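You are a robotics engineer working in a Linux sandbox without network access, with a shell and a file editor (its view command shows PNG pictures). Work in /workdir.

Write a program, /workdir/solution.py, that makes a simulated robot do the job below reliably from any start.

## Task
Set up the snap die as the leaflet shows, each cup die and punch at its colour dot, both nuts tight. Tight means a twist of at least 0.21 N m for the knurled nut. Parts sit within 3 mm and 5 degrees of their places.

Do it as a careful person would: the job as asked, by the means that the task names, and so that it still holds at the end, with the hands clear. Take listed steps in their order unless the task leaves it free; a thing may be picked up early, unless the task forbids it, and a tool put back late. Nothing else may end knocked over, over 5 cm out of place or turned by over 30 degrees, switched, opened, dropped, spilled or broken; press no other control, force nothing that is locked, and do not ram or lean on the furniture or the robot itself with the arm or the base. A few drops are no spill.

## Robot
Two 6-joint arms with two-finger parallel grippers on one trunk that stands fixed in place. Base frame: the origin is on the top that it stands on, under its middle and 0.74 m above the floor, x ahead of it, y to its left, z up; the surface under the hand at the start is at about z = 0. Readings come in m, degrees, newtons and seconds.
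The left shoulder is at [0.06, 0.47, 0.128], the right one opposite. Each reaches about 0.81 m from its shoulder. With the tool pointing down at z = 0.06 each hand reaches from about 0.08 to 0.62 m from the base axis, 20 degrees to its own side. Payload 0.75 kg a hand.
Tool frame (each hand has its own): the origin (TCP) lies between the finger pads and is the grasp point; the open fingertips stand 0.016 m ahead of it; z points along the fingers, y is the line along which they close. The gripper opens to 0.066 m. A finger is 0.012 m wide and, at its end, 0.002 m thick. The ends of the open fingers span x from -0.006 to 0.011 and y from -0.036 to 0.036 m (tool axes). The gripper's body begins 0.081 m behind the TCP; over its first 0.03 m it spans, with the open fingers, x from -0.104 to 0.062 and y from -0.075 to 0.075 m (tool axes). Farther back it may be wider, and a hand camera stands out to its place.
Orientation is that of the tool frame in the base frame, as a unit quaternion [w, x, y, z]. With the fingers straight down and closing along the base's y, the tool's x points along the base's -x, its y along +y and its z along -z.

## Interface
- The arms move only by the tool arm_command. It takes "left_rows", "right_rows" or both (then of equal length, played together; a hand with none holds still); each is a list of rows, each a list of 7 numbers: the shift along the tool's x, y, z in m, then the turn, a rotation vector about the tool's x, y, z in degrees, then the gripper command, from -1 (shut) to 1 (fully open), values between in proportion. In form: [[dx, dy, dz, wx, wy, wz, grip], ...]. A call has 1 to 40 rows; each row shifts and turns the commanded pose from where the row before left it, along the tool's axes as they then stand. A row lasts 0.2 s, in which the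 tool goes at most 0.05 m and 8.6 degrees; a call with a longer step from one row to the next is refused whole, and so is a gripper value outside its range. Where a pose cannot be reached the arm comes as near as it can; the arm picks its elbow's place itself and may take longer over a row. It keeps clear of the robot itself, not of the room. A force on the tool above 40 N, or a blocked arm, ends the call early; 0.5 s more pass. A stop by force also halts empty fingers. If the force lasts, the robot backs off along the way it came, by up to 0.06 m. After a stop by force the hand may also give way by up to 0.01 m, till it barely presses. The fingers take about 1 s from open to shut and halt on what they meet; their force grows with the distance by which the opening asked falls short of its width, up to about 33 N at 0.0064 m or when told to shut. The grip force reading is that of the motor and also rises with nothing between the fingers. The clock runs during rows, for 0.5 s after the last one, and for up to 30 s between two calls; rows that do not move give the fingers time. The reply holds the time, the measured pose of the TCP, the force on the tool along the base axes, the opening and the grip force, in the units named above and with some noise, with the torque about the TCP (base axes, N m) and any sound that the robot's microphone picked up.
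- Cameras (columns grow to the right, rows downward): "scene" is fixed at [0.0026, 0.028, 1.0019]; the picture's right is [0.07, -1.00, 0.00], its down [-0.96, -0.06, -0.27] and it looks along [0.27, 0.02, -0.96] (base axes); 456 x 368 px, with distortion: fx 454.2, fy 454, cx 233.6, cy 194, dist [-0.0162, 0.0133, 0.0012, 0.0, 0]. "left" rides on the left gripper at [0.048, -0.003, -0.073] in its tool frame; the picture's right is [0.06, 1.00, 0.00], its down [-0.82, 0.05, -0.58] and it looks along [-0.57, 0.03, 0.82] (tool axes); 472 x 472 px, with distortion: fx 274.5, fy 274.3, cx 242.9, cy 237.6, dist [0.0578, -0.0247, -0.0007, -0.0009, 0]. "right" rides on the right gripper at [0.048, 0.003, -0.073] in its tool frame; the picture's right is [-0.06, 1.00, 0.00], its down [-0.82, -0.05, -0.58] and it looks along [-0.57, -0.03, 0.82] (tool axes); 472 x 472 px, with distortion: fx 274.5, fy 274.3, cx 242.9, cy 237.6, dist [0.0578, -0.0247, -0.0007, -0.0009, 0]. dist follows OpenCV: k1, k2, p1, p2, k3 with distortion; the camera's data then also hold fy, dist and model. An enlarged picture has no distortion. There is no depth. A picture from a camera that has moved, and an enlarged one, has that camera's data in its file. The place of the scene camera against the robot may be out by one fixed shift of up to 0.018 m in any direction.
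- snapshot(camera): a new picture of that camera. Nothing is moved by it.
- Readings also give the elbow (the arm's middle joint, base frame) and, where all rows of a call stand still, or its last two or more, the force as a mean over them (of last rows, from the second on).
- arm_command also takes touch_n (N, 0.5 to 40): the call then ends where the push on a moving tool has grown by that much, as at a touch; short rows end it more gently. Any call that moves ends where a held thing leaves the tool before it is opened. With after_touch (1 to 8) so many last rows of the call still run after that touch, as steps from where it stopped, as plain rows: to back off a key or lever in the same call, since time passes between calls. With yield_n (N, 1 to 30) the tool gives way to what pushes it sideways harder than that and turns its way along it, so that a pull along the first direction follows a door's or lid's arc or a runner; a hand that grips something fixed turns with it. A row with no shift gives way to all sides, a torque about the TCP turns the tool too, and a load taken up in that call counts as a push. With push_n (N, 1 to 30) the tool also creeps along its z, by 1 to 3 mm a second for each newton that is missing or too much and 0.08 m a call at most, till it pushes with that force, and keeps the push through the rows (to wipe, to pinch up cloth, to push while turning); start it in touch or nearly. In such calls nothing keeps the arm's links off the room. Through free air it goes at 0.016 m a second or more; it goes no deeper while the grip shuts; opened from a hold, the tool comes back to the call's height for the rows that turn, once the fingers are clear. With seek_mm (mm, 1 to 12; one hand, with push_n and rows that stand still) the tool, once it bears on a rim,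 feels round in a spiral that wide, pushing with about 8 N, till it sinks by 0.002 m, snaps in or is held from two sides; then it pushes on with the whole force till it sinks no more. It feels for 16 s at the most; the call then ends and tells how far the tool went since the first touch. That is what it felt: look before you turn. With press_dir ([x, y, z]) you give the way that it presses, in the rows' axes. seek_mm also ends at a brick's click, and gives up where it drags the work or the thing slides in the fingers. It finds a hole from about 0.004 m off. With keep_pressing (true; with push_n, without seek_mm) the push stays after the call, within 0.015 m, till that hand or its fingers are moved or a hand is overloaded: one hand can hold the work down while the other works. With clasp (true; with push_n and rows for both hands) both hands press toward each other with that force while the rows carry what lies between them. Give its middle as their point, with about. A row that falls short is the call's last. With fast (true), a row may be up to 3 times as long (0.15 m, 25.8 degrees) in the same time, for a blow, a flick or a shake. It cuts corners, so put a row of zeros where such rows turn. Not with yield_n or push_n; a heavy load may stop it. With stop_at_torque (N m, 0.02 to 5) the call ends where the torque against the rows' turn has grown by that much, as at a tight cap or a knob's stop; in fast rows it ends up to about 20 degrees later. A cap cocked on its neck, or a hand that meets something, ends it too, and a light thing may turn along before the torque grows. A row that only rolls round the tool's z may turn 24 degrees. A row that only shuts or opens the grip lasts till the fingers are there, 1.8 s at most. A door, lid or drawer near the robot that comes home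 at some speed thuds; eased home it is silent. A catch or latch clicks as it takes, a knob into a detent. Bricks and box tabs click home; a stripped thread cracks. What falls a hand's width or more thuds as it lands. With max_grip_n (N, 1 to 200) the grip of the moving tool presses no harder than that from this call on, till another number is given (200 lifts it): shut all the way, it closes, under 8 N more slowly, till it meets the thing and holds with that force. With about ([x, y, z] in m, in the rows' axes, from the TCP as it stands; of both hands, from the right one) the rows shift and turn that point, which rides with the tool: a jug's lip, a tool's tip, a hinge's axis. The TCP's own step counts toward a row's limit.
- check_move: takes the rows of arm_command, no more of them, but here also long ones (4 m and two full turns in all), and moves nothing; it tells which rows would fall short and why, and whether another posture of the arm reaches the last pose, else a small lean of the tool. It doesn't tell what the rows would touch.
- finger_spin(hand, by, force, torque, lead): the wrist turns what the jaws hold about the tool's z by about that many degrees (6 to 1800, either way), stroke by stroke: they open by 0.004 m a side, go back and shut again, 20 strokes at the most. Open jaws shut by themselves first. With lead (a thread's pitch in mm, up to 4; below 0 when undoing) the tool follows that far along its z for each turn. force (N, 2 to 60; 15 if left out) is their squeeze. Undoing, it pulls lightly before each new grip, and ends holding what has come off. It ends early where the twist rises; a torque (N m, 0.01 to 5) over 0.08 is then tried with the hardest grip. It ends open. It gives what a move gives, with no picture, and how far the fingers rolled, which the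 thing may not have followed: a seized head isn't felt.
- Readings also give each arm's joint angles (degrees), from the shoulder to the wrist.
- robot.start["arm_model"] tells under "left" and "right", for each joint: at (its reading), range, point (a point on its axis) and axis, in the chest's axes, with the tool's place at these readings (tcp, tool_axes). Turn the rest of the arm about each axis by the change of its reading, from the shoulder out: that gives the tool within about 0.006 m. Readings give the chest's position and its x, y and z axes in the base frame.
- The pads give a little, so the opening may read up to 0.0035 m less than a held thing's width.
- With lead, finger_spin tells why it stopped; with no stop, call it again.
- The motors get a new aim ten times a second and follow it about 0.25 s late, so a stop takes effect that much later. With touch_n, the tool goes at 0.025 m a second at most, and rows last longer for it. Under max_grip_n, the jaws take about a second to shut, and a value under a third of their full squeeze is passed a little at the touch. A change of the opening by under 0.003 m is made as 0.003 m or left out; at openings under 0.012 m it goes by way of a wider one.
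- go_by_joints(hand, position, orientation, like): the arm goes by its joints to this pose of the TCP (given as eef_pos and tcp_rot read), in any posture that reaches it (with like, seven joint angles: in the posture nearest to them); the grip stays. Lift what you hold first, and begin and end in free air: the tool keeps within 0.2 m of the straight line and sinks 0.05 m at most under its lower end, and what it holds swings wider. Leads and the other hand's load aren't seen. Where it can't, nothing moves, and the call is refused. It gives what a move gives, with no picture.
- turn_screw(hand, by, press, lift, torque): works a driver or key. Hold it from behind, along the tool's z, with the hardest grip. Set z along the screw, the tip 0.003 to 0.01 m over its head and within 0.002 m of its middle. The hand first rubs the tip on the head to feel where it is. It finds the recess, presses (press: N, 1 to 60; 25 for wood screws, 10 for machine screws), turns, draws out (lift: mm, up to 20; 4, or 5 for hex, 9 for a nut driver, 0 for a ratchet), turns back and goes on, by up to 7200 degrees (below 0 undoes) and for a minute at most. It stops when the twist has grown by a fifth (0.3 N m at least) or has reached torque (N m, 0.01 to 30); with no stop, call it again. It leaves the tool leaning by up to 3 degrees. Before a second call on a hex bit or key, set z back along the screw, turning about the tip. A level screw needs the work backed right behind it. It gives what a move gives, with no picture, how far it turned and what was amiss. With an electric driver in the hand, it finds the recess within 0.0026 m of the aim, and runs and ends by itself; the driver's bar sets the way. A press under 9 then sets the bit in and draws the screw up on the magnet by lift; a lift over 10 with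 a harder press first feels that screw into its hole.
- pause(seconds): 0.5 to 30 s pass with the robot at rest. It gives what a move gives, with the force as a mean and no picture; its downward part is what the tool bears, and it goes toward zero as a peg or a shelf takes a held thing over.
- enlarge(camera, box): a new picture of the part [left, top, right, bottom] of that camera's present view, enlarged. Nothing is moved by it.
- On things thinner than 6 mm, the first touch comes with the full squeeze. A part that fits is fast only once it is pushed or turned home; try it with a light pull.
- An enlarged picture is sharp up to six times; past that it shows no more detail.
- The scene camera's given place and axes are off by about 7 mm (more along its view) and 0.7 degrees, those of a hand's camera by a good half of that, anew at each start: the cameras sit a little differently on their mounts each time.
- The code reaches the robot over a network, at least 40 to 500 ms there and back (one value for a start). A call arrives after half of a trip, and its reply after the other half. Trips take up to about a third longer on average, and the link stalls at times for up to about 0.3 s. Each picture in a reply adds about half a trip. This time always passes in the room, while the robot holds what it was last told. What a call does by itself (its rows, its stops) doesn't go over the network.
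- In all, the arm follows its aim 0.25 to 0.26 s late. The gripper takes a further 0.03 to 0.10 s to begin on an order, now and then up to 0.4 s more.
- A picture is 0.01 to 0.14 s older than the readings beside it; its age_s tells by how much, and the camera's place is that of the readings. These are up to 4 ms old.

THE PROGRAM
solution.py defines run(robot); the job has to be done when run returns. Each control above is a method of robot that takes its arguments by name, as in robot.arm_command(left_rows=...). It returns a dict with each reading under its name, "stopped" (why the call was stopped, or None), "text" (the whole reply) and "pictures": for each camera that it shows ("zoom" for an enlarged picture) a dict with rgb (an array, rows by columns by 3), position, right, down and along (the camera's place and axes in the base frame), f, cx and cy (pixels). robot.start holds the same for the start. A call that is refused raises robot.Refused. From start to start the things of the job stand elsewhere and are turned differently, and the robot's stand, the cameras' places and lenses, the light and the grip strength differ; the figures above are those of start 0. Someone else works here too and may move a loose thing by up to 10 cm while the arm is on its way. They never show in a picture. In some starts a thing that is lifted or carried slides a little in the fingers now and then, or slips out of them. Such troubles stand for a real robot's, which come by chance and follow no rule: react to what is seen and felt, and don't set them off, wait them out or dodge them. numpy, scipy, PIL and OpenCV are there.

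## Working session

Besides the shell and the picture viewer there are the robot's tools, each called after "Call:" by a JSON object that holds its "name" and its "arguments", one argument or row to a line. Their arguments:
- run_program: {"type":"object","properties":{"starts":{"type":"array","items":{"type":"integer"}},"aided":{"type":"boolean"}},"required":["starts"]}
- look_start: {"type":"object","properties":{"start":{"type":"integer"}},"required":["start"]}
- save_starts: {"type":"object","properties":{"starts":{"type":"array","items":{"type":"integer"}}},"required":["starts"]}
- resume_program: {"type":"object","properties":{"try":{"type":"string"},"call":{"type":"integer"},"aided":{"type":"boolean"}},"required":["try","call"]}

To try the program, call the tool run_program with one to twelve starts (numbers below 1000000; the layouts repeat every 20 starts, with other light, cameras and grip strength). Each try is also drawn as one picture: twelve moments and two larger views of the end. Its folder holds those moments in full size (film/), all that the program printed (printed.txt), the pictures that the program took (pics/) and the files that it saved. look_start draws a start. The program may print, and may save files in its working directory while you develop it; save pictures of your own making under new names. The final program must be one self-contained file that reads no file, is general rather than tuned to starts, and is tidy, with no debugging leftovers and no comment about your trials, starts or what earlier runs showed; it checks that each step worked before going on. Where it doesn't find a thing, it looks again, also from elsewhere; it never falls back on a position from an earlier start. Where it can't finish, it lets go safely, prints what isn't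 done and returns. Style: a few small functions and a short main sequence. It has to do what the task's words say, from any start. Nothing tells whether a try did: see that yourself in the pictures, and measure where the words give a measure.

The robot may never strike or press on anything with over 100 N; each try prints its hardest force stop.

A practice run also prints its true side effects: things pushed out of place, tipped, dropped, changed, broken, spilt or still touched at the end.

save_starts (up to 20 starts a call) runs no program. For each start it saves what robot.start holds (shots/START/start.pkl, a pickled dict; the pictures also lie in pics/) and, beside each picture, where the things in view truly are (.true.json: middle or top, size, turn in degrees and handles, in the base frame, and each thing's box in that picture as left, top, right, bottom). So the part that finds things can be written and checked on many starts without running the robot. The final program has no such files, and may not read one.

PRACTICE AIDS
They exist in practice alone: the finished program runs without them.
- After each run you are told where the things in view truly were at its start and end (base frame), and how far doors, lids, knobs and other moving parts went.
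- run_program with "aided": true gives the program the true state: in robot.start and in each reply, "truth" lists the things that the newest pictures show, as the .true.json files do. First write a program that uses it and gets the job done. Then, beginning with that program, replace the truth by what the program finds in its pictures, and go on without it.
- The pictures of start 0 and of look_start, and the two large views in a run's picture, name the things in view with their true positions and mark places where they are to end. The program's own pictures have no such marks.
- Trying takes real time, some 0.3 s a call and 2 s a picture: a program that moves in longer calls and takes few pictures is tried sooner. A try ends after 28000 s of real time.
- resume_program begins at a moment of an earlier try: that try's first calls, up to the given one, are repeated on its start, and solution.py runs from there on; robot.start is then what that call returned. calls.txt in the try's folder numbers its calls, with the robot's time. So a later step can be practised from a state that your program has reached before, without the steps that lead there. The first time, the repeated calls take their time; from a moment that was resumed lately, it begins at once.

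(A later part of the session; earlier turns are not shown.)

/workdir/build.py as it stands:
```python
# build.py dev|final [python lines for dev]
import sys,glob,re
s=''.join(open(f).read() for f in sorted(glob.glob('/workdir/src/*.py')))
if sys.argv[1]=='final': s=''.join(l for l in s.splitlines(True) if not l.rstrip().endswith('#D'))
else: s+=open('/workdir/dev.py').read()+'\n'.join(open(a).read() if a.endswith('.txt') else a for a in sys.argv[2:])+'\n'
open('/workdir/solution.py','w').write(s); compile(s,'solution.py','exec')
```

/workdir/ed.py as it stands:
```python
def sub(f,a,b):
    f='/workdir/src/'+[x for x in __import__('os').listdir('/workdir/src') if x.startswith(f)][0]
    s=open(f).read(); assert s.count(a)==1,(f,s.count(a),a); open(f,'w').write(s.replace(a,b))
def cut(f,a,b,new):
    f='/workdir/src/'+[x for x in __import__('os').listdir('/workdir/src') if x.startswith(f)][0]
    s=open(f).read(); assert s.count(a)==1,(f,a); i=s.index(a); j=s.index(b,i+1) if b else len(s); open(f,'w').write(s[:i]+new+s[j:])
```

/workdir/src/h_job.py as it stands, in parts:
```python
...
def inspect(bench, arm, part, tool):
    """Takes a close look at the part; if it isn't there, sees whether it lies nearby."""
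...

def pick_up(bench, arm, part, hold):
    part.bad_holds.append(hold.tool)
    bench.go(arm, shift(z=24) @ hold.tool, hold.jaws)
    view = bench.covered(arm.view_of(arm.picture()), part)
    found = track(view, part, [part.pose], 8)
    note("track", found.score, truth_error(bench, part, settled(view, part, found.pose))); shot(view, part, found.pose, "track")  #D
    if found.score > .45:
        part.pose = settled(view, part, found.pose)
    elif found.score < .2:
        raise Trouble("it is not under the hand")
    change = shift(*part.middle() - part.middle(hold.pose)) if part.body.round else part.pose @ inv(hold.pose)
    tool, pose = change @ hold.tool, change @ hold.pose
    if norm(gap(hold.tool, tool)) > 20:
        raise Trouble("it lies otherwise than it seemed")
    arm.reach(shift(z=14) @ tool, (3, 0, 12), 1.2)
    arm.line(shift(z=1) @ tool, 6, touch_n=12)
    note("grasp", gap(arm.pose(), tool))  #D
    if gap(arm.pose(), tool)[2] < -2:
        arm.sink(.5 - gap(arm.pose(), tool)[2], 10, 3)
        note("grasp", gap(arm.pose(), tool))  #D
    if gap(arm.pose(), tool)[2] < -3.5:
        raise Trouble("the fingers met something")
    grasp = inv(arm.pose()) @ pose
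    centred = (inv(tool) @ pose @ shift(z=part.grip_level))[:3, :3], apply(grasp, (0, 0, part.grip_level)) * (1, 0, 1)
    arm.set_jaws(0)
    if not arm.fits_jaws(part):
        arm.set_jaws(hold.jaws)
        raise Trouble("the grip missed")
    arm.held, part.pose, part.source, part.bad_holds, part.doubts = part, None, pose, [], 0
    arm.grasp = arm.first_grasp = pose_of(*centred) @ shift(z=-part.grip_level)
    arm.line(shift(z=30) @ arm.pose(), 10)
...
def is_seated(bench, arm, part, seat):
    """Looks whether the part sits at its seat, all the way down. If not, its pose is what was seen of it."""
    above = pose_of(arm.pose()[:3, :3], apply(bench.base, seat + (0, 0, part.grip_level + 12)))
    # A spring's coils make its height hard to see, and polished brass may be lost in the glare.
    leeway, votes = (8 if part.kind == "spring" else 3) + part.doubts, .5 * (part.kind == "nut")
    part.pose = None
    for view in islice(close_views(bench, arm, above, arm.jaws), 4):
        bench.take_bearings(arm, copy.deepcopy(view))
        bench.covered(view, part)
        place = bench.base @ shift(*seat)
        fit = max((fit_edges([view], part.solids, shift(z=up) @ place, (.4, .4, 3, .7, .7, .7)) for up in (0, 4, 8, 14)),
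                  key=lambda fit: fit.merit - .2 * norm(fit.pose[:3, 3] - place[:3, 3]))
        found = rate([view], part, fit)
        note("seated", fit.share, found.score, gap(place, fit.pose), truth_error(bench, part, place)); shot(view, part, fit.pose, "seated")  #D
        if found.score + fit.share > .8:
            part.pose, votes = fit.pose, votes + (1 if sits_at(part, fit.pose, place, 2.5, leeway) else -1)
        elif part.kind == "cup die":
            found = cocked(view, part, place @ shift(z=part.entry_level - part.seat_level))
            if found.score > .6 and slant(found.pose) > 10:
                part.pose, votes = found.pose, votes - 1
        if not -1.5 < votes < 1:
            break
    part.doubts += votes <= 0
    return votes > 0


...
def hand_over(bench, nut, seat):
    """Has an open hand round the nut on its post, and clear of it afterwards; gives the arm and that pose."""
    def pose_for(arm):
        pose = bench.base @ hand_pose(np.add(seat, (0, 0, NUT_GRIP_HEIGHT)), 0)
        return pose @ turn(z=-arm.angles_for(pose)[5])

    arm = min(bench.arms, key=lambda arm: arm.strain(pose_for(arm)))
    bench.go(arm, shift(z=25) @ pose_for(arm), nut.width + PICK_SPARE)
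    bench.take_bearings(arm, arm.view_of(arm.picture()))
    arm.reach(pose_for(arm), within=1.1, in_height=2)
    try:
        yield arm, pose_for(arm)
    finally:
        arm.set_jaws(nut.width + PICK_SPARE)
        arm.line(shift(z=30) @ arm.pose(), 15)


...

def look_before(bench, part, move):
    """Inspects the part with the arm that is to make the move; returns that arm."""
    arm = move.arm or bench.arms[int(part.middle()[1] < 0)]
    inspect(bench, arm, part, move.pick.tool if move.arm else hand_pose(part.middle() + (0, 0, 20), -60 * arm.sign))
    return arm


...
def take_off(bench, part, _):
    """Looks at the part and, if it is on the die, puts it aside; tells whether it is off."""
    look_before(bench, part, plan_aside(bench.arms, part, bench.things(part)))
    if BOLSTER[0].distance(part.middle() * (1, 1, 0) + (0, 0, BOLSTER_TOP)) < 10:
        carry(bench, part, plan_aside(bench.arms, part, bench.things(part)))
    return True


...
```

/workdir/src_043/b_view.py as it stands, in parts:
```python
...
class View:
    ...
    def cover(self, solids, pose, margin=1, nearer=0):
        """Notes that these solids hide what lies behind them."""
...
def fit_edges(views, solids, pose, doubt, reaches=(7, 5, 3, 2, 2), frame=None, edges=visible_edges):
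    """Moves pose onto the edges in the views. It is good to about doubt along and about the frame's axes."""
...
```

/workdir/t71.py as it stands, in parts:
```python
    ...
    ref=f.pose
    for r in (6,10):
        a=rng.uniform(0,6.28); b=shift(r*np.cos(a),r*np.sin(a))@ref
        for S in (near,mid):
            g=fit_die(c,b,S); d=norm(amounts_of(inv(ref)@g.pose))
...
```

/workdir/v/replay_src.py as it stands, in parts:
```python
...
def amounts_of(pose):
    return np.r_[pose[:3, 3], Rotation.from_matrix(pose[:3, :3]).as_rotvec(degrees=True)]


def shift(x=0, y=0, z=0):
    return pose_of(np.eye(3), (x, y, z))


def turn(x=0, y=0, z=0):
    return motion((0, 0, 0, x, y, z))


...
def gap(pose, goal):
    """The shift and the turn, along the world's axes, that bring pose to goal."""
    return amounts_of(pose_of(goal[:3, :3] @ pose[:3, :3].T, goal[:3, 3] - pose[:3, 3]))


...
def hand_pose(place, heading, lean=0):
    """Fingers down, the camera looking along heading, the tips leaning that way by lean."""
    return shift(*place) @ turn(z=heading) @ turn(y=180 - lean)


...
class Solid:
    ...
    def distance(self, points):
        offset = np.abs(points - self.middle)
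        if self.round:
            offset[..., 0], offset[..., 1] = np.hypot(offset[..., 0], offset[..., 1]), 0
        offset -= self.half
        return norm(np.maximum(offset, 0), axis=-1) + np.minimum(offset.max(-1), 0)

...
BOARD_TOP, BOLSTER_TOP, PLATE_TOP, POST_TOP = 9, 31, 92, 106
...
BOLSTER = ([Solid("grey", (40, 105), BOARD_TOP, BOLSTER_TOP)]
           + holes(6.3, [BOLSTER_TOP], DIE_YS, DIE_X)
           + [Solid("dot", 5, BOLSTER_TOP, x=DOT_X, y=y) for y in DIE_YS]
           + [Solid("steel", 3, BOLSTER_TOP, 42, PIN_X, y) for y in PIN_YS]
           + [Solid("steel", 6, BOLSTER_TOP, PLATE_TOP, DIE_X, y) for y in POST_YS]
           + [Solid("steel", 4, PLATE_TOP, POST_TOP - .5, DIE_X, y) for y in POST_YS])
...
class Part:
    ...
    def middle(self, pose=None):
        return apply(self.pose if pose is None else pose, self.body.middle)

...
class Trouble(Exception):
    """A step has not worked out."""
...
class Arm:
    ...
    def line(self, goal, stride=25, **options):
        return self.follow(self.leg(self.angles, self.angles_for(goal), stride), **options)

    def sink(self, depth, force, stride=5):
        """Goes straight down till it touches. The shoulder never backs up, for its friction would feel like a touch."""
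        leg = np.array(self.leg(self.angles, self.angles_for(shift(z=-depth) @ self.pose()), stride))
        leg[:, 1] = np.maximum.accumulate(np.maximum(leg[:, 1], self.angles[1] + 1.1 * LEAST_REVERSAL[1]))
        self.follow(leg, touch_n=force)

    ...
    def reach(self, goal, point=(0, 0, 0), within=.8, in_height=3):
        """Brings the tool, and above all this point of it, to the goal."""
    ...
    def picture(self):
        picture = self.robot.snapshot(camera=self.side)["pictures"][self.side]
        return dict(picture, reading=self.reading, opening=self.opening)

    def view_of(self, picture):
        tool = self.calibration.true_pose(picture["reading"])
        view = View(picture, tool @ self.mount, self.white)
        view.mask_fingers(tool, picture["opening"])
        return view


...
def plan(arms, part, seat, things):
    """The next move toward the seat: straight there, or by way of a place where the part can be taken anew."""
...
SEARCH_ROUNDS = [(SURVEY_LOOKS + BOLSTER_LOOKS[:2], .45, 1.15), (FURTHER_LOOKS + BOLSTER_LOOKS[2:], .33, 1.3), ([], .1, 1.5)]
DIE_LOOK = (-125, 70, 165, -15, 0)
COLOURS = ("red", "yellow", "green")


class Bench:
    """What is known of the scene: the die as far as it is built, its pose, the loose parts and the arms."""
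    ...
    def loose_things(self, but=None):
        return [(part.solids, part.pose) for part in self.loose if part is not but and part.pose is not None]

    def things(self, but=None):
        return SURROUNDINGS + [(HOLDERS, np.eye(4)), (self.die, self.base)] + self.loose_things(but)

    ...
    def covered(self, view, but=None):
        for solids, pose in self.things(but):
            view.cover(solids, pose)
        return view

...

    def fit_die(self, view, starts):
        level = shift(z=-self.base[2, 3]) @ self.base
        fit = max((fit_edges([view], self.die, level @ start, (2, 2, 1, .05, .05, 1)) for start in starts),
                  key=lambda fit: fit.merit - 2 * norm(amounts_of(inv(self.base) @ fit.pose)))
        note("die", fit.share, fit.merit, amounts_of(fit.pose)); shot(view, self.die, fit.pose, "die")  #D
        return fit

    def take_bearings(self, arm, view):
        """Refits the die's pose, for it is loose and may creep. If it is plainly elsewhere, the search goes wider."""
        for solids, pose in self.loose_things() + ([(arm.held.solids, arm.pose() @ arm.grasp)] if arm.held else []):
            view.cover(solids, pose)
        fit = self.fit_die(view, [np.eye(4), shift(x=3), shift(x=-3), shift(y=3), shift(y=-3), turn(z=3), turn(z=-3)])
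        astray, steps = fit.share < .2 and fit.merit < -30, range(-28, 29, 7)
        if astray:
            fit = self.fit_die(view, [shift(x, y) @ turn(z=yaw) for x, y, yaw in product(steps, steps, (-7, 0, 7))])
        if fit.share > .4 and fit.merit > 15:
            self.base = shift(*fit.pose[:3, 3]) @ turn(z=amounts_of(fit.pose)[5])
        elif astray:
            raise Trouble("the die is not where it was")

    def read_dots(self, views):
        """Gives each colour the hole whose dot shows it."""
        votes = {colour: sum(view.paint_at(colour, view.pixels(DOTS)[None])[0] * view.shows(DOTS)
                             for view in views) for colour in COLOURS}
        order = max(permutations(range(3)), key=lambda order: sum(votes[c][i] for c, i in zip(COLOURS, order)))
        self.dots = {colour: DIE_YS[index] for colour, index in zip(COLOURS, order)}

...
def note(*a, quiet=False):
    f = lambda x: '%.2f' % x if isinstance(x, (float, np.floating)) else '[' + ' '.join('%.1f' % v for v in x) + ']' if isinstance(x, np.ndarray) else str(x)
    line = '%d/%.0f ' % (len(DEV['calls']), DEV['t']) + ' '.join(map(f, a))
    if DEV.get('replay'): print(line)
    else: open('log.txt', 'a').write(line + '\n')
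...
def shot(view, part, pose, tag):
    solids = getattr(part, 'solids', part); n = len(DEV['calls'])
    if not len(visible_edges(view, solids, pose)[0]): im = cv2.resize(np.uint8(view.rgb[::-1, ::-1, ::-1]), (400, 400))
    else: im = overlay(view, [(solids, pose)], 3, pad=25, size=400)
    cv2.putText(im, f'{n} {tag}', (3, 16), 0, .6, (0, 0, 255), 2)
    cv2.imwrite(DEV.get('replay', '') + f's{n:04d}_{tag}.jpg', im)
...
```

```bash
cd /workdir; cat > /tmp/e1.py <<'E'
from ed import *
cut('g','    def fit_die(self','    def read_dots','''    def fit_die(self, view, starts):
        level = shift(z=-self.base[2, 3]) @ self.base
        fit = max((fit_edges([view], self.die, level @ start, (2, 2, 1, .05, .05, 1)) for start in starts),
                  key=lambda fit: fit.merit - 2 * norm(amounts_of(inv(self.base) @ fit.pose)))
        note("die", fit.share, fit.merit, amounts_of(fit.pose), len(starts)); shot(view, self.die, fit.pose, "die")  #D
        return fit

    def take_bearings(self, arm, view):
        """Refits the die's pose, for it is loose and each posture shows it a little elsewhere.
        Where its edges match badly, the search goes wider."""
        for solids, pose in self.loose_things() + ([(arm.held.solids, arm.pose() @ arm.grasp)] if arm.held else []):
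            view.cover(solids, pose)
        near = fit = self.fit_die(view, NEAR_STARTS)
        if 0 < near.share < .42:
            fit = self.fit_die(view, WIDE_STARTS)
        if fit.share > .42 and fit.merit > (15 if fit is near else 30):
            self.base = shift(*fit.pose[:3, 3]) @ turn(z=amounts_of(fit.pose)[5])
        elif near.share < .2 and near.merit < -30:
            raise Trouble("the die is not where it was")

''')
sub('g','''DIE_LOOK = (-125, 70, 165, -15, 0)
''','''DIE_LOOK = (-125, 70, 165, -15, 0)
# Changes of the die's pose from which a fit of its edges sets out.
NEAR_STARTS = [shift(x, y) for x, y in product(range(-8, 9, 4), repeat=2)] + [turn(z=3), turn(z=-3)]
WIDE_STARTS = [shift(x, y) @ turn(z=yaw) for x, y, yaw in product(range(-28, 29, 7), range(-28, 29, 7), (-7, 0, 7))]
''')
sub('h','''def pick_up(bench, arm, part, hold):
''','''def come_down(arm, tool, height):
    """Lowers the open fingers gently round a part, from this height above the hold."""
    arm.reach(shift(z=height) @ tool, (3, 0, 12), 1.2)
    arm.line(shift(z=1) @ tool, 6, touch_n=12)
    note("grasp", gap(arm.pose(), tool))  #D
    if gap(arm.pose(), tool)[2] < -2:
        arm.sink(.5 - gap(arm.pose(), tool)[2], 10, 3)
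        note("grasp", gap(arm.pose(), tool))  #D
    if gap(arm.pose(), tool)[2] < -3.5:
        raise Trouble("the fingers met something")


def pick_up(bench, arm, part, hold):
''')
cut('h','    arm.reach(shift(z=14) @ tool, (3, 0, 12), 1.2)\n    arm.line(shift(z=1) @ tool, 6, touch_n=12)\n    note("grasp", gap(arm.pose(), tool))  #D\n    if gap(arm.pose(), tool)[2] < -2:\n        arm.sink(.5 - gap(arm.pose(), tool)[2], 10, 3)\n        note("grasp", gap(arm.pose(), tool))  #D\n    if gap(arm.pose(), tool)[2] < -3.5:\n        raise Trouble("the fingers met something")\n    grasp','    grasp = inv(arm.pose()) @ pose','    come_down(arm, tool, 14)\n') if 0 else None
s=open('src/h_job.py').read()
a=s.index('    arm.reach(shift(z=14) @ tool, (3, 0, 12), 1.2)'); b=s.index('    grasp = inv(arm.pose()) @ pose')
open('src/h_job.py','w').write(s[:a]+'    come_down(arm, tool, 14)\n'+s[b:])
sub('h','''    arm.reach(pose_for(arm), within=1.1, in_height=2)
    try:
        yield''','''    try:
        come_down(arm, pose_for(arm), 22)
        yield''')
sub('h','''        bench.take_bearings(arm, copy.deepcopy(view))
        bench.covered(view, part)
        place''','''        rest = copy.deepcopy(view)
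        rest.cover(part.solids, bench.base @ shift(*seat))
        bench.take_bearings(arm, rest)
        bench.covered(view, part)
        place''')
sub('h','''def look_before(bench, part, move):
    """Inspects the part with the arm that is to make the move; returns that arm."""
    arm = move.arm or bench.arms[int(part.middle()[1] < 0)]
    inspect(bench, arm, part, move.pick.tool if move.arm else hand_pose(part.middle() + (0, 0, 20), -60 * arm.sign))
    return arm
''','''def lies_on_die(part):
    return BOLSTER[0].distance(part.middle() * (1, 1, 0) + (0, 0, BOLSTER_TOP)) < 10


def look_before(bench, part, move):
    """Inspects the part with the arm that is to make the move; returns that arm."""
    arm = move.arm or bench.arms[int(part.middle()[1] < 0)]
    inspect(bench, arm, part, move.pick.tool if move.arm else hand_pose(part.middle() + (0, 0, 20), -60 * arm.sign))
    if lies_on_die(part):
        bench.take_bearings(arm, arm.view_of(arm.picture()))
    return arm
''')
sub('h','''    place = bench.base @ shift(*seat)
    arm = look_before(bench, part, plan(bench.arms, part, place, bench.things(part)))
''','''    arm = look_before(bench, part, plan(bench.arms, part, bench.base @ shift(*seat), bench.things(part)))
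    place = bench.base @ shift(*seat)
''')
sub('h','''    if BOLSTER[0].distance(part.middle() * (1, 1, 0) + (0, 0, BOLSTER_TOP)) < 10:
        carry''','''    if lies_on_die(part):
        carry''')
E
PYTHONPATH=. python /tmp/e1.py; diff -r src_043 src | head -150; cat /tmp/a1.txt; sed -n 75,110p src/b_view.py
```

```text
diff -r src_043/g_bench.py src/g_bench.py
12a13,15
> # Changes of the die's pose from which a fit of its edges sets out.
> NEAR_STARTS = [shift(x, y) for x, y in product(range(-8, 9, 4), repeat=2)] + [turn(z=3), turn(z=-3)]
> WIDE_STARTS = [shift(x, y) @ turn(z=yaw) for x, y, yaw in product(range(-28, 29, 7), range(-28, 29, 7), (-7, 0, 7))]
119c122
<         note("die", fit.share, fit.merit, amounts_of(fit.pose)); shot(view, self.die, fit.pose, "die")  #D
---
>         note("die", fit.share, fit.merit, amounts_of(fit.pose), len(starts)); shot(view, self.die, fit.pose, "die")  #D
123c126,127
<         """Refits the die's pose, for it is loose and may creep. If it is plainly elsewhere, the search goes wider."""
---
>         """Refits the die's pose, for it is loose and each posture shows it a little elsewhere.
>         Where its edges match badly, the search goes wider."""
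126,130c130,133
<         fit = self.fit_die(view, [np.eye(4), shift(x=3), shift(x=-3), shift(y=3), shift(y=-3), turn(z=3), turn(z=-3)])
<         astray, steps = fit.share < .2 and fit.merit < -30, range(-28, 29, 7)
<         if astray:
<             fit = self.fit_die(view, [shift(x, y) @ turn(z=yaw) for x, y, yaw in product(steps, steps, (-7, 0, 7))])
<         if fit.share > .4 and fit.merit > 15:
---
>         near = fit = self.fit_die(view, NEAR_STARTS)
>         if 0 < near.share < .42:
>             fit = self.fit_die(view, WIDE_STARTS)
>         if fit.share > .42 and fit.merit > (15 if fit is near else 30):
132c135
<         elif astray:
---
>         elif near.share < .2 and near.merit < -30:
diff -r src_043/h_job.py src/h_job.py
42a43,54
> def come_down(arm, tool, height):
>     """Lowers the open fingers gently round a part, from this height above the hold."""
>     arm.reach(shift(z=height) @ tool, (3, 0, 12), 1.2)
>     arm.line(shift(z=1) @ tool, 6, touch_n=12)
>     note("grasp", gap(arm.pose(), tool))  #D
>     if gap(arm.pose(), tool)[2] < -2:
>         arm.sink(.5 - gap(arm.pose(), tool)[2], 10, 3)
>         note("grasp", gap(arm.pose(), tool))  #D
>     if gap(arm.pose(), tool)[2] < -3.5:
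>         raise Trouble("the fingers met something")
> 
> 
57,64c69
<     arm.reach(shift(z=14) @ tool, (3, 0, 12), 1.2)
<     arm.line(shift(z=1) @ tool, 6, touch_n=12)
<     note("grasp", gap(arm.pose(), tool))  #D
<     if gap(arm.pose(), tool)[2] < -2:
<         arm.sink(.5 - gap(arm.pose(), tool)[2], 10, 3)
<         note("grasp", gap(arm.pose(), tool))  #D
<     if gap(arm.pose(), tool)[2] < -3.5:
<         raise Trouble("the fingers met something")
---
>     come_down(arm, tool, 14)
201c206,208
<         bench.take_bearings(arm, copy.deepcopy(view))
---
>         rest = copy.deepcopy(view)
>         rest.cover(part.solids, bench.base @ shift(*seat))
>         bench.take_bearings(arm, rest)
266d272
<     arm.reach(pose_for(arm), within=1.1, in_height=2)
267a274
>         come_down(arm, pose_for(arm), 22)
317a325,328
> def lies_on_die(part):
>     return BOLSTER[0].distance(part.middle() * (1, 1, 0) + (0, 0, BOLSTER_TOP)) < 10
> 
> 
321a333,334
>     if lies_on_die(part):
>         bench.take_bearings(arm, arm.view_of(arm.picture()))
326a340
>     arm = look_before(bench, part, plan(bench.arms, part, bench.base @ shift(*seat), bench.things(part)))
328d341
<     arm = look_before(bench, part, plan(bench.arms, part, place, bench.things(part)))
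341c354
<     if BOLSTER[0].distance(part.middle() * (1, 1, 0) + (0, 0, BOLSTER_TOP)) < 10:
---
>     if lies_on_die(part):
nut: it slipped out of the fingers
nut: it slipped out of the fingers
The snap die is set up.
runs/043_start2016 52 198.074963
        self.free_depth[cv2.dilate(fingers, np.ones((7, 7), np.uint8)) > 0] = 0

    def cover(self, solids, pose, margin=1, nearer=0):
        """Notes that these solids hide what lies behind them."""
        for solid in solids:
            corners = self.pixels(apply(pose, solid.corners()))
            low, high = (np.int32(np.clip(end, 0, self.size)) for end in (corners.min(0) - 9, corners.max(0) + 9))
            if (high > low).all() and not solid.flat:
                window = self.free_depth[low[1]:high[1], low[0]:high[0]]
                np.minimum(window, self.cast([solid], pose, pixel_grid(low, high, 1), margin)[0] - nearer, out=window)

    def shows(self, points):
        """Which points are in the picture and behind neither a finger nor a known thing."""
        depths = self.depths(points)
        return (depths > 10) & (depths - 4 < sample(self.free_depth, self.pixels(points)[None], cv2.INTER_NEAREST)[0])

    def nearest_edges(self, pixels, normals, reach):
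        """The offset along each normal to the strongest edge nearby, and that edge's strength."""
        steps = np.arange(-reach - 1, reach + 1.1, .5)
        lines = pixels[:, None] + steps[:, None] * normals[:, None]
        along = (normals[:, ::-1] * (1, -1))[:, None]
        profile = sum(self.tones(lines + k * along) for k in (-1, 0, 1)) / 3
        slope = norm(profile[:, 2:] - profile[:, :-2], axis=2)
        before, here, after, steps = slope[:, :-2], slope[:, 1:-1], slope[:, 2:], steps[2:-2]
        peaks = np.where((here >= before) & (here >= after), here, 0)
        best = np.arange(len(pixels)), (peaks * np.exp(-(steps / reach) ** 2)).argmax(1)
        bend = np.minimum(before[best] - 2 * here[best] + after[best], -1e-9)
        return steps[best[1]] + np.clip(.25 * (before[best] - after[best]) / bend, -.5, .5), peaks[best]


def sample(image, pixels, method=cv2.INTER_LINEAR):
    return cv2.remap(image, np.float32(np.clip(pixels, -99, 9999)), None, method)


def pixel_grid(low, high, step):
    return np.dstack(np.meshgrid(np.arange(low[0], high[0], step), np.arange(low[1], high[1], step)))
```

```bash
cd /workdir; sed -i 's/for r in (6,10):/for r in (9,):/; s/for S in (near,mid):/for S in (mid,):/' t71.py; python t71.py 2016 > /tmp/b1.txt; wait; sleep 20; cat /tmp/a1.txt | tail -1; python t71.py 2012 >> /tmp/b1.txt; grep -vE 'd0\.[0-9] \([0-9.]+s\) \| ok' /tmp/b1.txt; wc -l /tmp/b1.txt
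```

```text
runs/043_start2012 43 162.396207
2016  6 line_up   ref 0.00    0 [-0.8  1.  -0.1] | mid 0.00    0 d0.0 (0.2s) | 0.00   0  5 |
2016  6 line_up   ref 0.00    0 [-0.8  1.  -0.1] | mid 0.00    0 d0.0 (0.3s) | 0.00   0  9 |
2016 10 line_up   ref 0.59   43 [-0.7 -0.3  0.3] | mid 0.56   39 d1.9 (1.2s) | ok         |
2012  6 line_up   ref 0.00    0 [ 0.1 -0.7 -0.1] | mid 0.00    0 d0.0 (0.1s) | 0.00   0  9 |
2012  6 line_up   ref 0.00    0 [ 0.1 -0.7 -0.1] | mid 0.00    0 d0.0 (0.1s) | 0.00   0  9 |
95 /tmp/b1.txt
```

```bash
cd /workdir; for r in 2017 2016 2008; do echo == $r; grep -nE 'TROUBLE|!! bol|push' runs/043_start$r/log.txt | cut -c1-170; done; grep -lE 'leant|hardest press' runs/043_*/log.txt; grep -c '!! cup' runs/043_*/log.txt | grep -v ':0'
```

```text
== 2017
307:266/611 TROUBLE the grip missed
314:270/619 TROUBLE it is not where it was
== 2016
423:386/1030 TROUBLE it slipped out of the fingers
437:400/1067 TROUBLE it slipped out of the fingers
== 2008
251:202/615 push left [-136.0 50.6 20.4] [-0.0 0.0 -1.0] [-29.0 -29.0 0.0]
255:208/662 pushed [-27.5 -28.9 1.7 0.2 -0.3 -0.2] [-0.3 5.8 0.8] E(-10.9 8.0 -0.3) t90:90
256:209/664 TROUBLE the fingers could not get at it
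runs/043_start2015/log.txt:421
```

```bash
cd /workdir; rm -f /tmp/die_*.pkl; cp -r src src_044; python build.py dev; python -c "import ast;ast.parse(open('solution.py').read())"
```

```text
(no output)
```

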